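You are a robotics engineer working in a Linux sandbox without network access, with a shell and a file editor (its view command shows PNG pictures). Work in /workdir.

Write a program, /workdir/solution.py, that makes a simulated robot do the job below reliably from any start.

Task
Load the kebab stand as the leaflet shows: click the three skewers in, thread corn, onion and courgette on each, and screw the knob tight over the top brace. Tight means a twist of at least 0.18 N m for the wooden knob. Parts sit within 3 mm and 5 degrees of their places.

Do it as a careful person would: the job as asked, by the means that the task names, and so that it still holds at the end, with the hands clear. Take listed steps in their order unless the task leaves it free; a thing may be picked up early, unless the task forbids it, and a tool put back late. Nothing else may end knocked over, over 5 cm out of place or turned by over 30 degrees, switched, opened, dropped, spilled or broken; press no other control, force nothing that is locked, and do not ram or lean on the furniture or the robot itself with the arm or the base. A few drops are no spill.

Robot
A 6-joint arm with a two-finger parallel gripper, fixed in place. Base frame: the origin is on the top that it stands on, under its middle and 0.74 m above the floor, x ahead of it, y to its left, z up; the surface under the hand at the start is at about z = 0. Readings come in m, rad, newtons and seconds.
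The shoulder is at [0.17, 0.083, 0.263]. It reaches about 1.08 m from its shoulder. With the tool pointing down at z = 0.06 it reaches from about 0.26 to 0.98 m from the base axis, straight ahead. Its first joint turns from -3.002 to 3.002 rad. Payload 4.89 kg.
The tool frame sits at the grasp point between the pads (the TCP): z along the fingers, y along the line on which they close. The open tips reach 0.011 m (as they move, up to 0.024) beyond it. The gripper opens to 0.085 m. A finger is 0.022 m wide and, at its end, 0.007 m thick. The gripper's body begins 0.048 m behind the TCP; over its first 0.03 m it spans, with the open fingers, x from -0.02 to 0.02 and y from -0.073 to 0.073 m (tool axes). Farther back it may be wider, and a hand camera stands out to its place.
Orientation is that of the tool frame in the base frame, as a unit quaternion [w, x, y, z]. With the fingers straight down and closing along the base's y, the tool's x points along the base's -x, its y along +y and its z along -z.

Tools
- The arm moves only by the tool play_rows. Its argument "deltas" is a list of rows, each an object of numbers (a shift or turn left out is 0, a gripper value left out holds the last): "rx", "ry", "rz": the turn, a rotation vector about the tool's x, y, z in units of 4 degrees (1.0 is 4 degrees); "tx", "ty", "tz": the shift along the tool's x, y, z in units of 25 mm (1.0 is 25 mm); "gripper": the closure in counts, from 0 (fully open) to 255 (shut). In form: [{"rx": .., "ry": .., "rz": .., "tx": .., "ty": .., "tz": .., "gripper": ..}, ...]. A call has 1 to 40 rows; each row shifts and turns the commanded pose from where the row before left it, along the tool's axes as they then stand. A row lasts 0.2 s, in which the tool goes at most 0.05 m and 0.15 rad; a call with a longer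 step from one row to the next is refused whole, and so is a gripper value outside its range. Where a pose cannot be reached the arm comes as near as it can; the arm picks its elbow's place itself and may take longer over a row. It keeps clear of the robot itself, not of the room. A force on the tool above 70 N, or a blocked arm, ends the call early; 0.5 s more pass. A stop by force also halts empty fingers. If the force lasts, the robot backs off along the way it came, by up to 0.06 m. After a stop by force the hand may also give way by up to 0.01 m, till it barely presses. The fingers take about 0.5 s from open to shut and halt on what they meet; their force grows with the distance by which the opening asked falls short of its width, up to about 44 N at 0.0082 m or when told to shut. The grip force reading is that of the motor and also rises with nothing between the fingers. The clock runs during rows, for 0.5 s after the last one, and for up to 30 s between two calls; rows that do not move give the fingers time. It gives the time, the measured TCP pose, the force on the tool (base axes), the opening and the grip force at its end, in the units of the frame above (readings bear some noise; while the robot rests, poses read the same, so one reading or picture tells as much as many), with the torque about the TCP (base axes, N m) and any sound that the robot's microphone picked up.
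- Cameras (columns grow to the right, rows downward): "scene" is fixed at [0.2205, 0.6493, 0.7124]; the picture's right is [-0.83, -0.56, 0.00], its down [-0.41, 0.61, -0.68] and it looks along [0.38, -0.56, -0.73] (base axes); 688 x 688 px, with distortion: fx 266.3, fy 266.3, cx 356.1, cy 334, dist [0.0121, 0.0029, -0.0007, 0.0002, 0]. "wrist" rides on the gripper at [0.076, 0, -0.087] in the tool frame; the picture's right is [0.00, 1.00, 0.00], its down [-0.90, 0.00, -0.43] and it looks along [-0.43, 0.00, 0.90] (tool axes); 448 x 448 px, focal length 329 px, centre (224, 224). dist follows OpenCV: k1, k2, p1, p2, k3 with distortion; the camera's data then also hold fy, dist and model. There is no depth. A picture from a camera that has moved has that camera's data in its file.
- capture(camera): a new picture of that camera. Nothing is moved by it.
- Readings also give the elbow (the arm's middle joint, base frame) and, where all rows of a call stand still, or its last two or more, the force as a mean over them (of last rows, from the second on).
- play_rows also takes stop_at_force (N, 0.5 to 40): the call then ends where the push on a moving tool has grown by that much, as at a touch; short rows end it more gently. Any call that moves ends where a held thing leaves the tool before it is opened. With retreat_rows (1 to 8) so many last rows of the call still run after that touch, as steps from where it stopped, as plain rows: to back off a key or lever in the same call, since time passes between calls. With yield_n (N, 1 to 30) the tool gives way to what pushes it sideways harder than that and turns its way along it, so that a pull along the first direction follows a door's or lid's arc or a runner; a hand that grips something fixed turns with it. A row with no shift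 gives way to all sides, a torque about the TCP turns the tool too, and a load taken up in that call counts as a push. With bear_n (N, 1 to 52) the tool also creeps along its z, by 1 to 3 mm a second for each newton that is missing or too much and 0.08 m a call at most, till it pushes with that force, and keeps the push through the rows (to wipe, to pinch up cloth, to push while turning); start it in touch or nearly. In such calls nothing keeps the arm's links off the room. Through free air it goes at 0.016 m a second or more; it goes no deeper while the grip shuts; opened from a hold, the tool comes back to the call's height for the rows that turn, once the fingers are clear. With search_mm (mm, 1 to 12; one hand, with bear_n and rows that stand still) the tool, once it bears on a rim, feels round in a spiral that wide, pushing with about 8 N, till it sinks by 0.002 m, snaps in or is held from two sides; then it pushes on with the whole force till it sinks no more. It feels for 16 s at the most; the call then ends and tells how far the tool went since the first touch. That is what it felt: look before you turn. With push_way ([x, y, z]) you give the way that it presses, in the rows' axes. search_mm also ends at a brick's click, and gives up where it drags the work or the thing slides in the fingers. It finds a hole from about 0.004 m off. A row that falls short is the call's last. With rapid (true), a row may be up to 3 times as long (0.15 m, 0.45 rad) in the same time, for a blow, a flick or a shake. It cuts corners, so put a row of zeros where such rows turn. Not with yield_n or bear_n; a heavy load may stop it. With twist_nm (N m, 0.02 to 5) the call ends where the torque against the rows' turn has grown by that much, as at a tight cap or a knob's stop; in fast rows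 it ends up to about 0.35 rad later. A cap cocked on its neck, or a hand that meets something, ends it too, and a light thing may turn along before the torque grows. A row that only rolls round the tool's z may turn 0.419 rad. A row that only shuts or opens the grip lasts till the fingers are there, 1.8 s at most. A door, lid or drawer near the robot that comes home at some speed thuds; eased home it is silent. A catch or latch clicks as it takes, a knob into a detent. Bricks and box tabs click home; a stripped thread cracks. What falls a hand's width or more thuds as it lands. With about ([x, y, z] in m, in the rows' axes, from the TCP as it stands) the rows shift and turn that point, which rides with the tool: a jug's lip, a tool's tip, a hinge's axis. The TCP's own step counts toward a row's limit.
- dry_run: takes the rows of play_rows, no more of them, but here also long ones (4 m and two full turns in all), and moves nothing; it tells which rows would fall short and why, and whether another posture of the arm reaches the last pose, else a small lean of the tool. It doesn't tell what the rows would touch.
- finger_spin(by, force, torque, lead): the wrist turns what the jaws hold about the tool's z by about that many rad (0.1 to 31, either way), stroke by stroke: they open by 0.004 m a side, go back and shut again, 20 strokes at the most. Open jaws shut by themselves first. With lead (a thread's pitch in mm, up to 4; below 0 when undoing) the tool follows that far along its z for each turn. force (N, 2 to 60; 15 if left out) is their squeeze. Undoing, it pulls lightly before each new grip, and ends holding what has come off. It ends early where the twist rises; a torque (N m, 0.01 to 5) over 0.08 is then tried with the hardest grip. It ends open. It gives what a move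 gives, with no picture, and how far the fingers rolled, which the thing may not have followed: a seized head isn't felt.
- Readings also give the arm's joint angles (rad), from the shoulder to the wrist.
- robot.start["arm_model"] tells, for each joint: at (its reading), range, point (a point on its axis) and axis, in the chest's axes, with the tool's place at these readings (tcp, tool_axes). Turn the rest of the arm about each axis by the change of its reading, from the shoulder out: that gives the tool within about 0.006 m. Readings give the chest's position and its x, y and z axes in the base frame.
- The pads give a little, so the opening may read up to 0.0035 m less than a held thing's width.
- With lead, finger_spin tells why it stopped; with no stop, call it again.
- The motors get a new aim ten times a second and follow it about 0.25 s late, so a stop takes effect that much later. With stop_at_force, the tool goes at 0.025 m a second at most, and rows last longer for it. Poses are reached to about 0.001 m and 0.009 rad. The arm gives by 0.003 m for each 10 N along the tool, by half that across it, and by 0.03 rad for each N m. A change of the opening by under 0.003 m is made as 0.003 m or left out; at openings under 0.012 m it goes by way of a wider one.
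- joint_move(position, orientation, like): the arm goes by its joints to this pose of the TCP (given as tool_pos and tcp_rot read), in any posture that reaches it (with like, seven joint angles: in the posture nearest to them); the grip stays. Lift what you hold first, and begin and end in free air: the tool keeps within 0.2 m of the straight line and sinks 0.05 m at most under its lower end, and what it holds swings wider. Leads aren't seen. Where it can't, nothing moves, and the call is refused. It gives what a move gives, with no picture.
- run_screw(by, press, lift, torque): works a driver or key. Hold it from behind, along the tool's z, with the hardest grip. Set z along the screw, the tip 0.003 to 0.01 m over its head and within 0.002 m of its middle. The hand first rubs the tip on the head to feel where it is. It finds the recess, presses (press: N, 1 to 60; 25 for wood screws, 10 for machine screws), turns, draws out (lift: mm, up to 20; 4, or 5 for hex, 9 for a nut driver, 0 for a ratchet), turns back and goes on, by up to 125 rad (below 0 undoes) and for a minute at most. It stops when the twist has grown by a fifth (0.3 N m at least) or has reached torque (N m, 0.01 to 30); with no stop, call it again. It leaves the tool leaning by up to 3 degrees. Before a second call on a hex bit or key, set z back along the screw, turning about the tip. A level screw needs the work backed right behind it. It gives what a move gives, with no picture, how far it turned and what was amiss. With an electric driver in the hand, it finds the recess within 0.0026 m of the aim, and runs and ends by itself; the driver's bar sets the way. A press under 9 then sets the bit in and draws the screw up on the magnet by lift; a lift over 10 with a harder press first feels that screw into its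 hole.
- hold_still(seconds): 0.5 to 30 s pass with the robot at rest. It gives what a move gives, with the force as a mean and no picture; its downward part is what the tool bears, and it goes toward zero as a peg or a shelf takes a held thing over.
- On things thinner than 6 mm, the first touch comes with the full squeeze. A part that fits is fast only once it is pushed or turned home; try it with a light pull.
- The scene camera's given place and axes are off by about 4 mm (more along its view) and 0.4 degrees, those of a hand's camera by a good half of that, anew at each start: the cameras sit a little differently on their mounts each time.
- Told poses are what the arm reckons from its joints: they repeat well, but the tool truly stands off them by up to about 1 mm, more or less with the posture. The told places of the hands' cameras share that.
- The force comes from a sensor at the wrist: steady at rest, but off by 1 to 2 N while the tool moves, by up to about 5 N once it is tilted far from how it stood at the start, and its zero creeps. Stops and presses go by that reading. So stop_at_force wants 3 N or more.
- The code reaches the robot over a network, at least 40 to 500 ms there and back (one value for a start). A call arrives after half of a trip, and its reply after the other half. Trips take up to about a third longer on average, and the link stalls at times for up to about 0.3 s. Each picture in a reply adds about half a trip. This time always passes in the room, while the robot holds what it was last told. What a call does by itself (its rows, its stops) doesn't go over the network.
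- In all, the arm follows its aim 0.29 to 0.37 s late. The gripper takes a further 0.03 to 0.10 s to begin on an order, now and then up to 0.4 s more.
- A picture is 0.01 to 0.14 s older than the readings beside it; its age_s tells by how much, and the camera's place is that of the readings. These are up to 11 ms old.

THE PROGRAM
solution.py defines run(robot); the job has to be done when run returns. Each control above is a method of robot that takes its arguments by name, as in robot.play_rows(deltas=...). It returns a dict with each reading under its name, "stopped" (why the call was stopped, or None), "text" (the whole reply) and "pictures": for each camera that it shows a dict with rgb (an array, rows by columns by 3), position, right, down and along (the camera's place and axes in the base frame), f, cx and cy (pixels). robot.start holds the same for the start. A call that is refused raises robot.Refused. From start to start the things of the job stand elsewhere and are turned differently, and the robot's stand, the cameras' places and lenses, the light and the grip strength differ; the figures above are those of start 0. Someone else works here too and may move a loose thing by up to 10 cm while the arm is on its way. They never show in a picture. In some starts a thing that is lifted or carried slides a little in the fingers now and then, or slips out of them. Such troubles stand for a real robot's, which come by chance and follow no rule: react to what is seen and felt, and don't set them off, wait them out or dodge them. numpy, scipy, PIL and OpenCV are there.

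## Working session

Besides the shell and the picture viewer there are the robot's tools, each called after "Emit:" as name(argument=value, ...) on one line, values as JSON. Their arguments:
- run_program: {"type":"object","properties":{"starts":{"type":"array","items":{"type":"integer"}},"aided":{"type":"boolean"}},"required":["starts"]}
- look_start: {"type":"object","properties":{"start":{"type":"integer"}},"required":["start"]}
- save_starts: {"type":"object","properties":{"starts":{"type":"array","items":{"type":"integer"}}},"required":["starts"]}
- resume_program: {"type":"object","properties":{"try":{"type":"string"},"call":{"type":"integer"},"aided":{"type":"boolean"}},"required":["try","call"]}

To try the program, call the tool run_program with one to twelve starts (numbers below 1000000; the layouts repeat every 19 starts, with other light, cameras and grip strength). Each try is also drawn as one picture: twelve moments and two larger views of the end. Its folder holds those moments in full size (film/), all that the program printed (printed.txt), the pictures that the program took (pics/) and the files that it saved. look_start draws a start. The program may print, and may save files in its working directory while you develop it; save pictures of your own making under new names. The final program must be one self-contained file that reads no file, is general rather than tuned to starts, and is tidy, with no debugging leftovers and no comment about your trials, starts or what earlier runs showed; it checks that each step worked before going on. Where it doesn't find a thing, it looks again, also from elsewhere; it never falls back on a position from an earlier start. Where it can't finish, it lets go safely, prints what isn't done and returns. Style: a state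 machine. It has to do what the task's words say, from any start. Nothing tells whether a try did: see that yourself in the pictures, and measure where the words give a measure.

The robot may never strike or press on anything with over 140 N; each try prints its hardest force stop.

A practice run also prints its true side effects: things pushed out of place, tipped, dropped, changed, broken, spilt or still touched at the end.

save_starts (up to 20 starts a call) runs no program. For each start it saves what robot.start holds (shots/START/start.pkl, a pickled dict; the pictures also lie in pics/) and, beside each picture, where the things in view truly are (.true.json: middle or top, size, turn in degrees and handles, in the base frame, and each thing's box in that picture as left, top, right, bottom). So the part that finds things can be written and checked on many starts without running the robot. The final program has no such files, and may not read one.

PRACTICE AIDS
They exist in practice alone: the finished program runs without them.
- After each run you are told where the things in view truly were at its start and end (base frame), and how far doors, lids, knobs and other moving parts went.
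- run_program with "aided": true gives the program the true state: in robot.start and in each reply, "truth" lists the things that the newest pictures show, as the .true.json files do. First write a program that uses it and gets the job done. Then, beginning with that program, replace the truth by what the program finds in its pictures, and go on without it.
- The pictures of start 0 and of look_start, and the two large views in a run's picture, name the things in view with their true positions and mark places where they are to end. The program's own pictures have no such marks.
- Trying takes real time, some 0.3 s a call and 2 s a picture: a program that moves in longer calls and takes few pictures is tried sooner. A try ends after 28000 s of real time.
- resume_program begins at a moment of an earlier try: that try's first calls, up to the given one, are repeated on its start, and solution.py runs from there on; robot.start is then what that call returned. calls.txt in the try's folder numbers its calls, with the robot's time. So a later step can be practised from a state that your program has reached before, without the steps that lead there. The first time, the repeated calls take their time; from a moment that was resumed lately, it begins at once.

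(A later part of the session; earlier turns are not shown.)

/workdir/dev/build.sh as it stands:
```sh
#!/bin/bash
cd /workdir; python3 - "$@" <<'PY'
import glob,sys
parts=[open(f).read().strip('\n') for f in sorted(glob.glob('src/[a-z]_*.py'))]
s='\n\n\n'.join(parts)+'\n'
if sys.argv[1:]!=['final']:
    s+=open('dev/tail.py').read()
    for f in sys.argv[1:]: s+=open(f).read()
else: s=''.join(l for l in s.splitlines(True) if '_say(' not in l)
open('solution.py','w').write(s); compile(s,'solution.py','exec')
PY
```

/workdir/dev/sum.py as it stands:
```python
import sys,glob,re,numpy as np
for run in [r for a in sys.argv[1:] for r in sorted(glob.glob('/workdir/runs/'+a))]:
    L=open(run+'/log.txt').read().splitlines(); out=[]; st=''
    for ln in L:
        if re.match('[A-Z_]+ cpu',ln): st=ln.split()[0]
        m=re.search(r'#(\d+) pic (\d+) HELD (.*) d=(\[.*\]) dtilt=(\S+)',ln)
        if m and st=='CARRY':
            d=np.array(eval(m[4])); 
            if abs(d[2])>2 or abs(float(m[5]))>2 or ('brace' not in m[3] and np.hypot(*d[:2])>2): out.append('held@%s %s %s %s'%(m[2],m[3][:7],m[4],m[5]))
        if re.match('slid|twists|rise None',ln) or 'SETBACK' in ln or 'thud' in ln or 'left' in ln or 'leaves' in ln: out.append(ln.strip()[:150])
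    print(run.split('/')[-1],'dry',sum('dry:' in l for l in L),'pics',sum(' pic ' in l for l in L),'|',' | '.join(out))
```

```bash
cd /workdir; dev/build.sh final; cp solution.py dev/final_045.py; python3 dev/sum.py '04[45]_*' | sed 's/twists[^|]*//' | cut -c1-520; for r in 272 316; do echo == $r; grep -n -A200 "^LOCATE.*top brace" runs/045_start$r/log.txt | grep -v "dry\|err \|joint" | cut -c1-190 | head -62 | cut -d- -f2- | head -$([ $r = 272 ] && echo 58 || echo 30); done
```

```text
044_start213 dry 0 pics 87 | 
044_start228 dry 0 pics 81 | held@26 corn wh [-0.2, -0.3, -3.9] -0 | 
044_start236 dry 0 pics 83 | held@39 corn wh [-0.9, -0.1, 2.2] 4 | held@55 onion s [0.4, 0.2, -0.3] 4 | 
044_start250 dry 20 pics 113 | SETBACK no corn wheel was found | held@61 corn wh [0.3, 0.3, 0.4] 7 | held@84 courget [-0.2, -0.2, 1.5] 5 | held@93 courget [-0.7, -2.0, -1.3] 9 | 
044_start256 dry 4 pics 82 | slid [-0.0029 -0.0016  0.0088] | held@63 courget [0.3, 0.3, 0.7] 3 | 
044_start268 dry 4 pics 87 | SETBACK the pictures of the stand disagree | 
044_start271 dry 0 pics 167 | held@16 steel s [-0.4, -1.1, -2.4] -0 | SETBACK a close look did not show the skewer | SETBACK a close look did not show the skewer | SETBACK a close look did not show the skewer | SETBACK a close look did not show the skewer | SETBACK a close look did not show the skewer | SETBACK no corn wheel was found | SETBACK the corn wheel is not where it was | SETBACK a close look did not show the corn wheel | SETBACK no corn wheel was found | SETBACK the corn wheel is not where it was
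044_start290 dry 0 pics 92 | #330 play_ n=15  t=516 p=[0.734, -0.2011, 0.2181] F=[0.3, 0.8, 0.5] T=[-0.12, 0.05, 0.01] gap=0.0351/0 thud stopped in row 9: the held thing left the  | SETBACK the part has slipped out | held@68 courget [0.5, 1.3, 1.3] 6 | #410 play_ n=11  t=634 p=[0.8063, -0.1871, 0.2155] F=[0.7, 0.6, 0.2] T=[-0.08, 0.11, 0.0] gap=0.0239/0 thud stopped in row 7: the held thing left the  | SETBACK the part has slipped out | 
044_start295 dry 8 pics 81 | slid [-0.0002  0.0006  0.0034] | 
044_start58 dry 0 pics 80 | held@32 corn wh [0.3, 0.9, -9.7] -0 | slid [0.0003 0.     0.0087] | 
045_start206 dry 0 pics 111 | #196 play_ n=23  t=394 p=[0.6119, -0.3935, 0.2218] F=[-0.9, -0.5, -0.2] T=[0.03, -0.13, 0.0] gap=0.0364/0 thud stopped in row 7: the held thing left t | SETBACK the part has slipped out | SETBACK the fingers met something on the way to the corn wheel | held@49 corn wh [-0.8, -1.2, 0.5] 7 | #462 play_ n=10  t=846 p=[0.6992, -0.2497, 0.2192] F=[0.0, -0.4, 0.0] T=[0.02, 0.02, 0.0] gap=0.0231/0 thud stopped in row 8: the held thing left the  | SETBACK the part has slipped out | #544 play_ 
045_start214 dry 0 pics 87 | slid [ 0.     -0.0002  0.0025] | SETBACK the fingers closed to 0.0383 m on the corn wheel | held@56 onion s [-0.3, 0.6, 0.2] 3 | held@72 courget [0.2, 0.7, -1.1] 5 | 
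045_start258 dry 10 pics 96 | #255 play_ n=4  t=419 p=[0.2636, -0.1499, 0.0795] F=[-0.3, -0.2, -0.8] T=[0.02, -0.06, -0.02] gap=0.0375/0  stopped in row 4: the held thing left the  | SETBACK the part has slipped out | #434 play_ n=14  t=808 p=[0.8963, -0.1472, 0.2043] F=[0.0, 0.3, -0.3] T=[-0.03, -0.04, -0.01] gap=0.0235/0  stopped in row 4: the held thing left the  | SETBACK the part has slipped out | held@88 top bra [-11.1, -6.1, -3.6] -0 | slid [0.0002 0.0003 0.0035] | 
045_start261 dry 20 pics 79 | slid [-0.0002 -0.0003  0.0025] | 
045_start271 dry 0 pics 82 | held@41 onion s [0.1, -0.5, -5.8] -0 | slid [-0.      0.0001  0.0057] | held@62 courget [-0.8, -0.2, 0.9] 6 | 
045_start272 dry 6 pics 85 | held@16 steel s [0.0, -0.1, -36.5] -0 | slid [-0.0001 -0.0008  0.034 ] | SETBACK the top brace did not go into its place | SETBACK the top brace did not go into its place | 
045_start282 dry 0 pics 86 | 
045_start303 dry 0 pics 81 | held@63 courget [-0.2, -2.1, -0.7] 4 | 
045_start304 dry 0 pics 83 | held@23 steel s [-0.4, -0.3, 3.9] 0 | 
045_start316 dry 4 pics 93 | held@13 steel s [-1.3, 0.1, -25.3] -0 | slid [ 0.0001 -0.0004  0.023 ] | #137 play_ n=27  t=187 p=[0.5456, -0.2445, 0.2206] F=[0.5, -0.4, -0.3] T=[0.05, 0.06, -0.02] gap=0.0380/0 thud stopped in row 19: the held thing left  | SETBACK the part has slipped out | held@33 corn wh [-0.2, 0.2, -0.2] 180 | SETBACK the fingers closed to 0.0348 m on the courgette slice | SETBACK the top brace did not go into its place | 
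== 272
449:LOCATE cpu=34 ('top brace', [0.0562, 0.8445, 0.018], np.float64(0.0))
  #358 play_ n=13  t=606 p=[0.0059, 0.8773, 0.209] F=[1.3, 0.4, 1.3] T=[-0.07, 0.2, 0.02] gap=0.0551/0  
  #359 pic 69 
APPROACH cpu=35 ('top brace', [0.0567, 0.8438, 0.018], np.float64(0.0))
  #360 play_ n=1  t=608 p=[0.0059, 0.8773, 0.209] F=[1.3, 0.2, 1.6] T=[-0.04, 0.2, 0.01] gap=0.0500/0  
  #362 play_ n=5  t=611 p=[0.0565, 0.8438, 0.0952] F=[0.9, -0.3, 1.4] T=[0.04, 0.14, 0.0] gap=0.0500/0  
  #364 pic 70 
GRASP cpu=35 ('top brace', [0.0562, 0.8441, 0.018], np.float64(0.0))
  #366 play_ n=1  t=615 p=[0.0558, 0.8436, 0.075] F=[0.3, 0.0, 1.8] T=[0.0, 0.04, 0.01] gap=0.0500/0  
  #367 play_ n=9 {'stop_at_force': 7} t=618 p=[0.0562, 0.8443, 0.03] F=[0.9, 0.2, 1.5] T=[-0.03, 0.15, -0.01] gap=0.0500/0  
  #368 play_ n=1  t=620 p=[0.0561, 0.8442, 0.0303] F=[0.9, -0.7, 1.6] T=[0.12, 0.18, 0.0] gap=0.0313/31  
  #369 play_ n=4  t=622 p=[0.0561, 0.844, 0.0698] F=[0.5, -0.1, -0.2] T=[0.02, 0.08, -0.03] gap=0.0313/31  
CARRY cpu=35 ('top brace', [0.0562, 0.8441, 0.018], np.float64(0.0))
  #371 play_ n=14  t=626 p=[0.3607, 0.7028, 0.2166] F=[0.4, -0.4, 0.2] T=[0.04, 0.06, -0.01] gap=0.0305/29  
  #372 pic 71 HELD top brace d=[-12.6, -2.8, -0.3] dtilt=-0
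  #374 play_ n=3  t=629 p=[0.3258, 0.683, 0.1981] F=[0.8, -0.4, -0.2] T=[0.05, 0.13, 0.01] gap=0.0305/29  
SEAT_BRACE cpu=35 ('top brace', [0.0562, 0.8441, 0.018], np.float64(0.0))
  #376 play_ n=14 {'stop_at_force': 12} t=634 p=[0.3254, 0.6828, 0.1787] F=[0.5, -0.2, 2.9] T=[-0.14, -0.01, -0.01] gap=0.0305/29  stopped in row 11: FORCE
  SETBACK the top brace did not go into its place
RECOVER cpu=35 ('top brace', [0.0562, 0.8441, 0.018], np.float64(0.0))
  #377 play_ n=5  t=636 p=[0.3251, 0.6828, 0.1863] F=[1.4, -0.2, -0.4] T=[0.03, 0.2, -0.03] gap=0.0305/28  
  #378 play_ n=1  t=637 p=[0.3255, 0.683, 0.2055] F=[0.2, -0.7, -0.2] T=[0.1, 0.03, -0.02] gap=0.0305/30  
CARRY cpu=36 ('top brace', [0.0562, 0.8441, 0.018], np.float64(0.0))
  #381 play_ n=4  t=641 p=[0.3611, 0.7019, 0.2159] F=[0.4, -0.6, 0.3] T=[0.06, 0.05, -0.01] gap=0.0305/29  
  #382 pic 72 HELD top brace d=[-13.0, -2.9, -0.6] dtilt=-0
  #384 play_ n=3  t=644 p=[0.3254, 0.6832, 0.1986] F=[0.9, 0.2, 0.5] T=[-0.04, 0.14, -0.01] gap=0.0305/30  
SEAT_BRACE cpu=36 ('top brace', [0.0562, 0.8441, 0.018], np.float64(0.0))
  #386 play_ n=14 {'stop_at_force': 12} t=648 p=[0.3257, 0.6836, 0.1785] F=[1.1, -0.2, 2.5] T=[0.08, 0.16, 0.0] gap=0.0305/29  stopped in row 11: FORCE
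  #387 play_ n=1 {'bear_n': 8, 'search_mm': 5, 'push_way': [-0.0028288429952125715, -4.001192355321776e-06, 0.999995998807644]} t=666 p=[0.3265, 0.6808, 0.1761] F=[-6.2, 6.4, 5.4] T=[-0.
  SETBACK the top brace did not go into its place
RECOVER cpu=36 ('top brace', [0.0562, 0.8441, 0.018], np.float64(0.0))
  #388 play_ n=5  t=668 p=[0.3281, 0.6796, 0.1787] F=[-4.1, 3.3, -2.3] T=[0.1, 0.18, -0.01] gap=0.0305/29  
  #389 play_ n=2  t=669 p=[0.3298, 0.6783, 0.2021] F=[0.8, 0.0, -0.8] T=[0.0, 0.13, -0.01] gap=0.0305/29  
SET_DOWN cpu=36 ('top brace', [0.0562, 0.8441, 0.018], np.float64(0.0))
  #392 play_ n=11  t=674 p=[0.09, 0.6503, 0.0555] F=[1.3, 0.3, 0.9] T=[-0.05, 0.2, 0.01] gap=0.0305/29  
  #394 play_ n=11 {'stop_at_force': 4} t=679 p=[0.0901, 0.6503, 0.028] F=[0.5, -0.6, 3.0] T=[0.1, 0.04, -0.01] gap=0.0305/28  stopped in row 11: FORCE
  #395 play_ n=1  t=681 p=[0.0901, 0.6502, 0.0279] F=[0.4, 0.1, 1.5] T=[-0.02, 0.06, 0.0] gap=0.0459/0  
  #396 play_ n=4  t=683 p=[0.0896, 0.6495, 0.108] F=[0.6, 0.4, 1.0] T=[-0.06, 0.11, -0.01] gap=0.0459/0  
496:LOCATE cpu=36 ('top brace', [0.0898, 0.6499, 0.018], np.float64(0.0))
  #398 play_ n=12  t=687 p=[0.0393, 0.7021, 0.1999] F=[1.5, -0.3, 0.6] T=[0.05, 0.22, -0.01] gap=0.0459/0  
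  #399 pic 73 
APPROACH cpu=37 ('top brace', [0.0907, 0.65, 0.018], np.float64(0.0))
  #400 play_ n=1  t=689 p=[0.0394, 0.702, 0.2] F=[1.1, -0.5, 0.7] T=[0.08, 0.16, -0.01] gap=0.0500/0  
  #402 play_ n=5  t=692 p=[0.0902, 0.6497, 0.0954] F=[0.6, 0.2, 1.4] T=[-0.02, 0.09, -0.01] gap=0.0500/0  
  #404 pic 74 
GRASP cpu=37 ('top brace', [0.0905, 0.6501, 0.018], np.float64(0.0))
  #406 play_ n=1  t=696 p=[0.0901, 0.6501, 0.0751] F=[0.5, -0.2, 0.9] T=[0.02, 0.07, 0.0] gap=0.0500/0  
  #407 play_ n=9 {'stop_at_force': 7} t=698 p=[0.0901, 0.6499, 0.0302] F=[0.5, -0.4, 1.3] T=[0.05, 0.08, 0.01] gap=0.0500/0  
  #408 play_ n=1  t=700 p=[0.0901, 0.6499, 0.0303] F=[0.2, -0.6, 1.9] T=[0.07, 0.21, 0.0] gap=0.0316/26  
  #409 play_ n=4  t=702 p=[0.0906, 0.6504, 0.0705] F=[-0.1, -0.7, -1.2] T=[0.1, 0.0, -0.02] gap=0.0316/26  
CARRY cpu=37 ('top brace', [0.0905, 0.6501, 0.018], np.float64(0.0))
  #411 play_ n=12  t=706 p=[0.3313, 0.7224, 0.2163] F=[0.8, 0.4, 0.2] T=[-0.08, 0.13, -0.01] gap=0.0316/26  
  #412 pic 75 HELD top brace d=[-13.3, -0.7, -0.0] dtilt=-0
  #414 play_ n=3  t=709 p=[0.3283, 0.6794, 0.1984] F=[0.5, 0.2, 0.1] T=[-0.03, 0.07, 0.01] gap=0.0316/26  
SEAT_BRACE cpu=38 ('top brace', [0.0905, 0.6501, 0.018], np.float64(0.0))
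  #416 play_ n=14 {'stop_at_force': 12} t=714 p=[0.3279, 0.6799, 0.16] F=[-0.3, -1.0, 4.4] T=[-0.08, 0.16, 0.01] gap=0.0316/26  
  #417 pic 76 HELD top brace d=[-13.9, -1.2, 0.3] dtilt=-0
confirm [0.78 0.84 0.09 0.72] [-0.0002  0.0005  0.    ]
== 316
0.186, 0.0156], np.float64(0.1))
  #413 play_ n=11  t=522 p=[0.9237, -0.1452, 0.2] F=[0.1, -0.1, 0.3] T=[0.01, 0.02, 0.01] gap=0.0548/0  
  #414 pic 80 
APPROACH cpu=54 ('top brace', [0.8621, -0.1879, 0.018], np.float64(0.0))
  #415 play_ n=1  t=524 p=[0.9237, -0.1454, 0.2002] F=[0.1, -0.3, 0.6] T=[0.04, 0.03, 0.02] gap=0.0500/0  
  #417 play_ n=5  t=526 p=[0.8621, -0.1879, 0.0954] F=[0.1, -0.1, 0.2] T=[0.0, 0.03, 0.0] gap=0.0500/0  
  #419 pic 81 
GRASP cpu=54 ('top brace', [0.8618, -0.1876, 0.018], np.float64(0.0))
  #421 play_ n=1  t=528 p=[0.8619, -0.1873, 0.0749] F=[0.2, -0.5, 0.5] T=[0.06, 0.04, 0.01] gap=0.0500/0  
  #422 play_ n=9 {'stop_at_force': 7} t=530 p=[0.8617, -0.1873, 0.03] F=[-0.3, -0.8, 0.1] T=[0.11, -0.03, 0.0] gap=0.0500/0  
  #423 play_ n=1  t=532 p=[0.8617, -0.1873, 0.0301] F=[0.1, -0.7, 0.7] T=[0.06, 0.03, 0.01] gap=0.0312/36  
  #424 play_ n=4  t=533 p=[0.8618, -0.1876, 0.0704] F=[0.1, -0.1, -1.4] T=[0.02, 0.02, -0.01] gap=0.0312/36  
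CARRY cpu=54 ('top brace', [0.8618, -0.1876, 0.018], np.float64(0.0))
  #426 play_ n=12  t=537 p=[0.6394, -0.3152, 0.2166] F=[0.5, -0.3, -1.4] T=[0.05, 0.08, 0.01] gap=0.0308/35  
  #427 pic 82 HELD top brace d=[-0.4, 12.3, -0.5] dtilt=-0
  #429 play_ n=3  t=538 p=[0.622, -0.2782, 0.1983] F=[0.0, -1.2, -0.4] T=[0.15, 0.02, 0.01] gap=0.0308/35  
SEAT_BRACE cpu=55 ('top brace', [0.8618, -0.1876, 0.018], np.float64(0.0))
  #431 play_ n=14 {'stop_at_force': 12} t=542 p=[0.6225, -0.279, 0.1767] F=[-0.2, -1.6, -0.1] T=[0.03, -0.01, -0.17] gap=0.0308/35  stopped in row 11: FORCE
  SETBACK the top brace did not go into its place
RECOVER cpu=55 ('top brace', [0.8618, -0.1876, 0.018], np.float64(0.0))
  #432 play_ n=5  t=544 p=[0.622, -0.2779, 0.1852] F=[-0.5, -0.5, -1.0] T=[0.06, -0.06, -0.01] gap=0.0308/35  
  #433 play_ n=2  t=544 p=[0.6215, -0.2777, 0.2062] F=[-0.2, -0.2, -2.3] T=[0.01, -0.02, 0.0] gap=0.0308/34  
CARRY cpu=55 ('top brace', [0.8618, -0.1876, 0.018], np.float64(0.0))
  #436 play_ n=3  t=547 p=[0.6395, -0.3151, 0.2158] F=[0.1, -0.4, -0.9] T=[0.05, 0.02, 0.0] gap=0.0308/34  
  #437 pic 83 HELD top brace d=[-0.5, 12.2, 0.3] dtilt=1
  #439 play_ n=3  t=548 p=[0.6223, -0.2781, 0.1974] F=[0.1, -0.6, -1.3] T=[0.07, 0.01, 0.01] gap=0.0308/34  
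SEAT_BRACE cpu=55 ('top brace', [0.8618, -0.1876, 0.018], np.float64(0.0))
  #441 play_ n=14 {'stop_at_force': 12} t=552 p=[0.6222, -0.2787, 0.178] F=[-0.4, -0.3, 0.6] T=[-0.02, -0.02, -0.03] gap=0.0308/34  stopped in row 10: FORCE
  #442 play_ n=1 {'bear_n': 8, 'search_mm': 5, 'push_way': [-0.001993169990784588, 0.00017210102330067728, 0.999997998825309]} t=561 p=[0.625, -0.2802, 0.1593] F=[0.8, -0.8, 0.6] T=[0.06
  #443 pic 84 HELD top brace d=[-0.5, 12.1, -0.2] dtilt=0
```

```bash
cd /workdir && ls && wc -l solution.py src/* && diff -q solution.py dev/final_045.py; python3 dev/smoke.py; cat dev/build.sh
```

```text
dev
pics
runs
shots
solution.py
src
start0
  1910 solution.py
    25 src/a_head.py
    51 src/b_geom.py
   208 src/c_arm.py
   168 src/d_view.py
   156 src/e_fit.py
   296 src/f_kit.py
    95 src/f_lost.py
   172 src/g_room.py
   739 src/h_job.py
  3820 total
smoke ok
#!/bin/bash
cd /workdir; python3 - "$@" <<'PY'
import glob,sys
parts=[open(f).read().strip('\n') for f in sorted(glob.glob('src/[a-z]_*.py'))]
s='\n\n\n'.join(parts)+'\n'
if sys.argv[1:]!=['final']:
    s+=open('dev/tail.py').read()
    for f in sys.argv[1:]: s+=open(f).read()
else: s=''.join(l for l in s.splitlines(True) if '_say(' not in l)
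open('solution.py','w').write(s); compile(s,'solution.py','exec')
PY
```

```bash
cd /workdir && sed -n 1,470p solution.py
```

```text
"""Load the vegetable kebab stand: skewers, corn, onion, courgette, top brace, knob.

The parts are found with the hand camera, each is looked at again just before it is
gripped, and the stand is measured again just before a part goes on. Lengths are in
metres, angles in radians, forces in newtons.
"""
import contextlib
import copy
import enum
import heapq
import itertools
import re
from dataclasses import dataclass, field, replace

import cv2
import numpy as np
from scipy import ndimage
from scipy.optimize import least_squares
from scipy.spatial import KDTree
from scipy.spatial.transform import Rotation

UP = np.array([0.0, 0.0, 1.0])
TOOL_DOWN = np.diag([-1.0, 1.0, -1.0])
deg = np.radians


# ---------------------------------------------------------------- geometry

def turn(rotvec):
    return Rotation.from_rotvec(np.array(rotvec, float)).as_matrix()


def rotvec(matrix):
    return Rotation.from_matrix(matrix).as_rotvec()


def norm(v):
    return np.linalg.norm(v, axis=-1)


def unit(v):
    return np.asarray(v, float) / (norm(v)[..., None] + 1e-12)


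def wrap(angle, period=2 * np.pi):
    return (angle + period / 2) % period - period / 2


def level(angle):
    """Level unit vector(s) with this bearing."""
    return np.stack([np.cos(angle), np.sin(angle), np.zeros_like(angle)], -1)


def bearing(v):
    return np.arctan2(v[1], v[0])


def at_height(p, z):
    return np.array([p[0], p[1], z])


def flat_distance(a, b):
    return norm(np.asarray(a)[..., :2] - np.asarray(b)[..., :2])


def swing(axis):
    """The shortest rotation that takes the vertical to this axis."""
    normal = np.cross(UP, axis)
    return turn(normal / max(norm(normal), 1e-9) * np.arctan2(norm(normal), axis[2]))


def attitude(heading, lean=0.0, cant=0.0):
    """Tool axes for fingers that point down, with the camera looking towards `heading`;
    `lean` swings the finger tips that way, and `cant` swings them along the closing line."""
    return Rotation.from_euler("ZYX", [heading, -lean, cant]).as_matrix() @ TOOL_DOWN


# ---------------------------------------------------------------- the arm

class Setback(Exception):
    """A step did not work out; the state machine decides what to try next."""


class NoWay(Setback):
    """No clear path was found, and the arm has not moved."""


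class Kinematics:
    """Closed-form posture of the arm (elbow up), from the robot's own description."""

    def __init__(self, start):
        model = start["arm_model"]
        points, axes = np.array(model["point"]), np.array(model["axis"])
        self.pivot = np.array(start["chest position"]) + points[0]
        side = axes[1]

        def in_plane(v):
            return norm(v - (v @ side) * side)

        self.upper = in_plane(points[3] - points[1])
        self.fore = in_plane(points[4] - points[3])
        self.offset = (points[5] - points[0]) @ side
        self.wrist = (points[6] - points[5]) @ np.cross(side, -axes[6])
        self.hand = (np.array(model["tcp"]) - points[5]) @ axes[6]
        self.bend_range = model["range"][3]
        self.roll_limit = model["range"][6][1]

    def frame(self, p, R):
        """The wrist's centre, the first joint's angle and the last joint's."""
        centre = p - self.hand * R[:, 2]
        out = centre - self.pivot
        pan = bearing(out) - np.arcsin(min(1.0, self.offset / norm(out[:2])))
        back = unit(np.cross(level(pan + np.pi / 2), R[:, 2]))
        return centre, pan, back, np.arctan2(R[:, 0] @ np.cross(R[:, 2], back), R[:, 0] @ back)

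    def links(self, p, R):
        """Points along the wrist and the forearm, or None for a pose out of reach."""
        centre, pan, back, roll = self.frame(p, R)
        knuckle = centre + abs(self.wrist) * back
        end = knuckle - self.offset * level(pan + np.pi / 2)
        span = norm(end - self.pivot)
        bend = np.arccos(np.clip((span ** 2 - self.upper ** 2 - self.fore ** 2)
                                 / (2 * self.upper * self.fore), -1, 1))
        if (not self.bend_range[0] + 0.28 < bend < self.bend_range[1] - 0.03
                or abs(roll) > self.roll_limit - 0.12 or (end - self.pivot) @ level(pan) < 0.06):
            return None
        along = (end - self.pivot) / span
        rise = np.arcsin(self.fore * np.sin(bend) / span)
        elbow = self.pivot + turn(-rise * level(pan + np.pi / 2)) @ along * self.upper
        return np.vstack([np.linspace(centre, knuckle, 3), np.linspace(knuckle, end, 4),
                          np.linspace(end, elbow, 10)])


class Arm:
    """Moves the tool and keeps track of the commanded pose (p, R)."""

    def __init__(self, robot):
        self.robot = robot
        self.kin = Kinematics(robot.start)
        self.reading = robot.start
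        self.sounds = []
        self.p, self.R = self.position, self.axes

    @property
    def position(self):
        return np.array(self.reading["tool_pos"], float)

    @property
    def axes(self):
        return Rotation.from_quat(np.roll(self.reading["tcp_rot"], -1)).as_matrix()

    @property
    def force(self):
        return np.array(self.reading.get("mean force", self.reading["ft_force"]), float)

    @property
    def twist(self):
        """The torque against a turn about the tool's z."""
        return -self.axes[:, 2] @ self.reading["ft_torque"]

    @property
    def gap(self):
        return self.reading["finger_gap"]

    @property
    def roll(self):
        return self.kin.frame(self.p, self.R)[3]

    def call(self, control, **arguments):
        try:
            self.reading = getattr(self.robot, control)(**arguments)
        except self.robot.Refused as why:
            raise Setback(f"{control} was refused: {why}") from why
        if self.reading.get("heard"):
            self.sounds.append(str(self.reading["heard"]))
        if "left the tool" in (self.reading["stopped"] or ""):
            self.lose_track()
            raise Setback("the part has slipped out")
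        return self.reading["stopped"]

    def heard(self, *words):
        return any(word in sound for sound in self.sounds for word in words)

    def lose_track(self):
        """After a call that steers by itself, the measured pose stands in for the commanded."""
        self.p, self.R = self.position, self.axes

    def settle(self):
        """In free air: take out the drift that relative moves have left."""
        quaternion = np.roll(Rotation.from_matrix(self.R).as_quat(), 1)
        self.call("joint_move", position=self.p.tolist(), orientation=quaternion.tolist(),
                  like=list(self.reading["joint angles"]))

    def rows(self, path):
        rows, p, R = [], self.p, self.R
        for q, S in path:
            step = np.r_[R.T @ (q - p) / 0.025, rotvec(R.T @ S) / deg(4)]
            rows.append(dict(zip(("tx", "ty", "tz", "rx", "ry", "rz"), step.tolist())))
            p, R = q, S
        return rows

    def straight(self, p, R, step, start=None):
        p0, R0 = start or (self.p, self.R)
        spin = rotvec(R0.T @ R)
        n = int(np.ceil(max(norm(p - p0) / step, norm(spin) / 0.14) - 1e-4))
        return [(p0 + (p - p0) * s, R0 @ turn(spin * s)) for s in np.arange(1, n + 1) / n]

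    def around(self, p, R, start=None, step=0.04, spin=0.14):
        """A path that circles the first joint and never rolls the wrist through its stop."""
        def coordinates(p, R):
            centre, pan, _, roll = self.kin.frame(p, R)
            out = centre - self.kin.pivot
            tilt = turn([0, 0, -pan]) @ R @ turn([0, 0, -roll]) @ TOOL_DOWN
            return np.r_[pan, roll, turn([0, 0, -pan]) @ out, rotvec(tilt)]

        def pose(c):
            pan = turn([0, 0, c[0]])
            R = pan @ turn(c[5:]) @ TOOL_DOWN @ turn([0, 0, c[1]])
            return self.kin.pivot + pan @ c[2:5] + self.kin.hand * R[:, 2], R

        first = start or (self.p, self.R)
        a, b = coordinates(*first), coordinates(p, R)
        for n in itertools.count(max(1, int(norm(p - first[0]) / step))):
            path = [pose(a + (b - a) * s) for s in np.arange(1, n + 1) / n]
            if all(norm(v[0] - u[0]) <= step and norm(rotvec(u[1].T @ v[1])) <= spin
                   for u, v in zip([first] + path, path)):
                return path

    def follow(self, path, rest=0, **options):
        """Play a path; returns why it stopped, if it did."""
        while path:
            part, path = path[:38], path[38:]
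            origin = self.p
            stopped = self.call("play_rows", deltas=self.rows(part) + [{}] * (0 if path else rest),
                                **options)
            self.p, self.R = part[-1]
            if not stopped and re.search("out of reach|short by", self.reading["text"]):
                self.lose_track()
                raise Setback("a pose was out of reach")
            if stopped and "as was asked" in stopped and norm(self.p - origin) > 1e-6:
                way = unit(self.p - origin)
                self.p = origin + way * ((self.position - origin) @ way)
            elif stopped:
                self.lose_track()
            if stopped:
                return stopped
        return None

    def move(self, path, rest=0):
        """Follow a path through free air."""
        stopped = self.follow(path, rest)
        if stopped or norm(self.position - self.p) > 0.01:
            self.lose_track()
            raise Setback(f"a move did not arrive: {stopped or 'it fell short'}")

    def line(self, p, R=None, step=0.04, rest=0):
        self.move(self.straight(p, self.R if R is None else R, step), rest)

    def feel(self, p, force, step=0.005):
        """Go towards p until the push has grown by `force`; true at a touch."""
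        return bool(self.follow(self.straight(p, self.R, step), stop_at_force=force))

    def can_follow(self, path):
        thinned = path[::-int(np.ceil(len(path) / 40))][::-1]
        try:
            return "fall short" not in self.robot.dry_run(deltas=self.rows(thinned))["text"]
        except self.robot.Refused:
            return False

    def holds(self, width):
        """Do the fingers squeeze something about this wide?"""
        return self.reading["finger_force"] > 5 and max(width - 0.006, 0.001) < self.gap < width + 0.003

    def twist_at_rest(self):
        readings = []
        for _ in range(4):
            self.call("hold_still", seconds=0.5)
            readings.append(self.twist)
        return np.mean(readings)

    def jaws(self, opening):
        counts = int(np.clip(round(255 * (1 - opening / 0.085)), 0, 255))
        self.call("play_rows", deltas=[{"gripper": counts}])


# ---------------------------------------------------------------- pictures

CAMERA_AT = np.array([0.076, 0.0, -0.087])     # in the tool frame
TABLE_BLUE = np.array([0.78, 1.0, 1.11])


def tip_reach(gap):
    """How far the finger tips stand beyond the TCP at this opening."""
    return np.sqrt(0.057 ** 2 - (gap / 2 - 0.006) ** 2) - 0.0328


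def finger_boxes(gap):
    """Both fingers as (low corner, high corner) boxes in the tool frame."""
    half, tip = gap / 2, tip_reach(gap)
    left = [((-0.011, half, tip - 0.018), (0.011, half + 0.008, tip)),
            ((-0.012, half, tip - 0.040), (0.012, half + 0.018, tip - 0.018)),
            ((-0.020, half, tip - 0.070), (0.020, 0.050 + 0.27 * gap, tip - 0.040))]
    return left + [((a[0], -b[1], a[2]), (b[0], -a[1], b[2])) for a, b in left]


def corners(box):
    return np.array(list(itertools.product(*zip(*box))))


class View:
    """A picture with its camera, whose stated pose is corrected by `mount` along its own axes
    and by `bias` along the base's."""

    def __init__(self, picture, mount=np.zeros(6), bias=np.zeros(3)):
        self.picture, self.bias = picture, bias
        self.rgb = np.asarray(picture["rgb"], np.float32)
        self.stated = np.array([picture[k] for k in ("right", "down", "along")], float).T
        self.mount(mount)
        self.clear = np.ones(self.rgb.shape[:2], np.float32)
        self.shades = {}
        self.balance()

    def mount(self, correction):
        self.origin = self.picture["position"] - self.bias + self.stated @ correction[:3]
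        self.axes = self.stated @ turn(correction[3:])

    def balance(self):
        """Scale the colours so that the blue table looks the same in any light, and so that
        white stands out from it even where the picture is overexposed."""
        smooth = cv2.GaussianBlur(self.rgb, (0, 0), 1.5)
        r, g, b = np.moveaxis(smooth, -1, 0)
        bluish = (b > 1.17 * r) & (g > 1.12 * r) & (b > 0.93 * g) & (g > 0.6 * np.median(g))
        table = np.median(smooth[bluish], 0) if bluish.mean() > 0.01 else 110 * TABLE_BLUE
        rgb = self.rgb if table[1] > 60 else cv2.GaussianBlur(self.rgb, (0, 0), 0.8)    # dark means grainy
        glare = np.clip((rgb.min(-1, keepdims=True) - 205) / 45, 0, 1) * max(table[1] / 160 - 1, 0)
        self.colour = (rgb * (1 + glare) * TABLE_BLUE / table).astype(np.float32)

    def without(self, clouds):
        """A copy that leaves out of account what the hulls of these clouds of points cover."""
        view = copy.copy(self)
        view.clear = self.clear.copy()
        for points in clouds:
            ahead = points[(points - self.origin) @ self.axes[:, 2] > 0.01]
            if len(ahead):
                hull = cv2.convexHull(np.round(self.pixels(ahead)).astype(np.int32))
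                cv2.fillConvexPoly(view.clear, hull, 0.0)
                cv2.polylines(view.clear, [hull], True, 0.0, 9)
        return view

    def pixels(self, points):
        x, y, z = np.moveaxis((points - self.origin) @ self.axes, -1, 0)
        behind = z < 1e-3
        x, y = (np.where(behind, 3.0, np.clip(v / np.maximum(z, 1e-3), -3, 3)) for v in (x, y))
        k1, k2, p1, p2, k3 = self.picture.get("dist", np.zeros(5))
        s = np.minimum(x * x + y * y, 4.0)
        radial = 1 + s * (k1 + s * (k2 + s * k3))
        u = x * radial + 2 * p1 * x * y + p2 * (s + 2 * x * x)
        v = y * radial + p1 * (s + 2 * y * y) + 2 * p2 * x * y
        f = self.picture["f"]
        return np.stack([self.picture["cx"] - 0.5 + f * u,
                         self.picture["cy"] - 0.5 + self.picture.get("fy", f) * v], -1)

    def sample(self, points):
        """Colours at a 2-D array of points in space, and whether each is in plain sight."""
        uv = self.pixels(points).astype(np.float32)
        colour = cv2.remap(self.colour, uv, None, cv2.INTER_CUBIC, borderMode=cv2.BORDER_REPLICATE)
        return np.maximum(colour, 0.01), cv2.remap(self.clear, uv, None, cv2.INTER_LINEAR) > 0.99

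    def share(self, shade, points):
        """How well a 2-D array of points matches a shade, from 0 to 1; NaN where hidden."""
        if shade not in self.shades:
            self.shades[shade] = np.float32(shade(cv2.GaussianBlur(self.colour, (0, 0), 0.7) + 0.01))
        shown = np.where(self.clear > 0, self.shades[shade], np.float32("nan"))
        return cv2.remap(shown, self.pixels(points).astype(np.float32), None, cv2.INTER_LINEAR,
                         borderValue=np.nan)

    def covers(self, points):
        """Which of a 2-D array of points the picture shows well: not steeply, not at its edge."""
        inside = ndimage.binary_erosion(self.clear, iterations=14).astype(np.float32)
        shown = cv2.remap(inside, self.pixels(points).astype(np.float32), None, cv2.INTER_NEAREST)
        return (shown > 0) & (self.slant(points) < deg(42))

    def slide(self, points, anchor, normal=UP):
        """Move points along their lines of sight onto a plane."""
        rays = points - self.origin
        return self.origin + rays * (((anchor - self.origin) @ normal) / (rays @ normal))[..., None]

    def slant(self, points):
        """How far from the vertical the lines of sight to these points are."""
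        return np.arctan2(flat_distance(points, self.origin), self.origin[2] - points[..., 2])


class Chart:
    """A square, level grid of points, for pictures redrawn as if seen from straight above."""

    def __init__(self, centre, half, cell):
        self.cell = cell
        ticks = np.arange(-round(half / cell), round(half / cell) + 1) * cell
        x, y = np.meshgrid(ticks, ticks, indexing="ij")
        self.points = np.asarray(centre, float) + np.stack([x, y, 0 * x], -1)

    def ring_mean(self, image, inner, outer):
        n = int(np.ceil(outer / self.cell))
        r = np.hypot(*np.mgrid[-n:n + 1, -n:n + 1]) * self.cell
        kernel = np.clip(np.minimum(outer - r, r - inner if inner else 1) / self.cell + 0.5, 0, 1)
        return cv2.filter2D(image.astype(np.float32), -1, kernel / kernel.sum())

    def peaks(self, score, floor, spacing, most=12):
        top = score == ndimage.maximum_filter(score, size=2 * int(spacing / self.cell) + 1)
        found = np.argwhere(top & (score > floor))
        return [self.points[i, j] for i, j in sorted(found, key=lambda ij: -score[tuple(ij)])[:most]]


def rings(centre, radii, count=48, axis=UP):
    """Points on concentric circles: an array of radii by bearings by 3."""
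    spokes = level(np.arange(count) * 2 * np.pi / count) @ swing(axis).T
    return centre + np.asarray(radii)[:, None, None] * spokes


def light(colour):
    return colour.mean(-1)


def blueness(colour):
    return (colour[..., 2] - colour[..., 0]) / (colour[..., 2] + colour[..., 0])


def shade_of(*ranges):
    """A test for colours within any of these ranges of red/green, blue/green and lightness."""
    def shade(colour):
        tones = np.dstack([colour[..., ::2] / colour[..., 1:2], light(colour)])
        inside = [(np.minimum(tones - low, high - tones) / [0.12, 0.08, 0.35]).min(-1)
                  for low, high in ranges]
        return np.clip(np.max(inside, 0) + 0.5, 0, 1)
    return shade


def thin(colour):
    """A test for narrow things that differ from the ground by more than a shadow does."""
    ground = cv2.medianBlur(np.uint8(np.clip(100 * colour, 1, 255)), 25) / 100
    ratio = np.log((colour + 0.1) / (ground + 0.1))
    shadow = np.clip(light(ratio), -0.35, 0)
    contrast = np.hypot(light(ratio) - shadow, 1.5 * norm(ratio - light(ratio)[..., None]))
    contrast = cv2.GaussianBlur(contrast, (0, 0), 0.7)
    return np.clip(3 * contrast / np.maximum(cv2.dilate(contrast, np.ones((5, 5))), 0.22) - 0.8, 0, 1)


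STEEL = shade_of(((0.86, 0.82, 0.80), (1.16, 1.10, 9.00)))
YELLOW = shade_of(((0.90, 0.00, 0.20), (1.60, 0.60, 9.00)), ((0.95, 0.00, 1.30), (1.11, 0.80, 9.00)))
PURPLE = shade_of(((0.92, 1.03, 0.15), (3.00, 3.00, 9.00)))
GREEN = shade_of(((0.00, 0.40, 0.15), (1.02, 0.93, 9.00)), ((0.00, 0.40, 0.10), (0.68, 1.10, 0.70)))
BROWN = shade_of(((0.98, 0.76, 0.10), (1.45, 1.02, 1.05)))


# ---------------------------------------------------------------- measuring round edges

@dataclass
class Pose:
    """Where a thing is; its z axis is the axis of the round part."""
    origin: np.ndarray
    axes: np.ndarray = field(default_factory=lambda: np.eye(3))

    @property
    def axis(self):
        return self.axes[:, 2]

    @property
    def yaw(self):
        return bearing(self.axes[:, 0])
```

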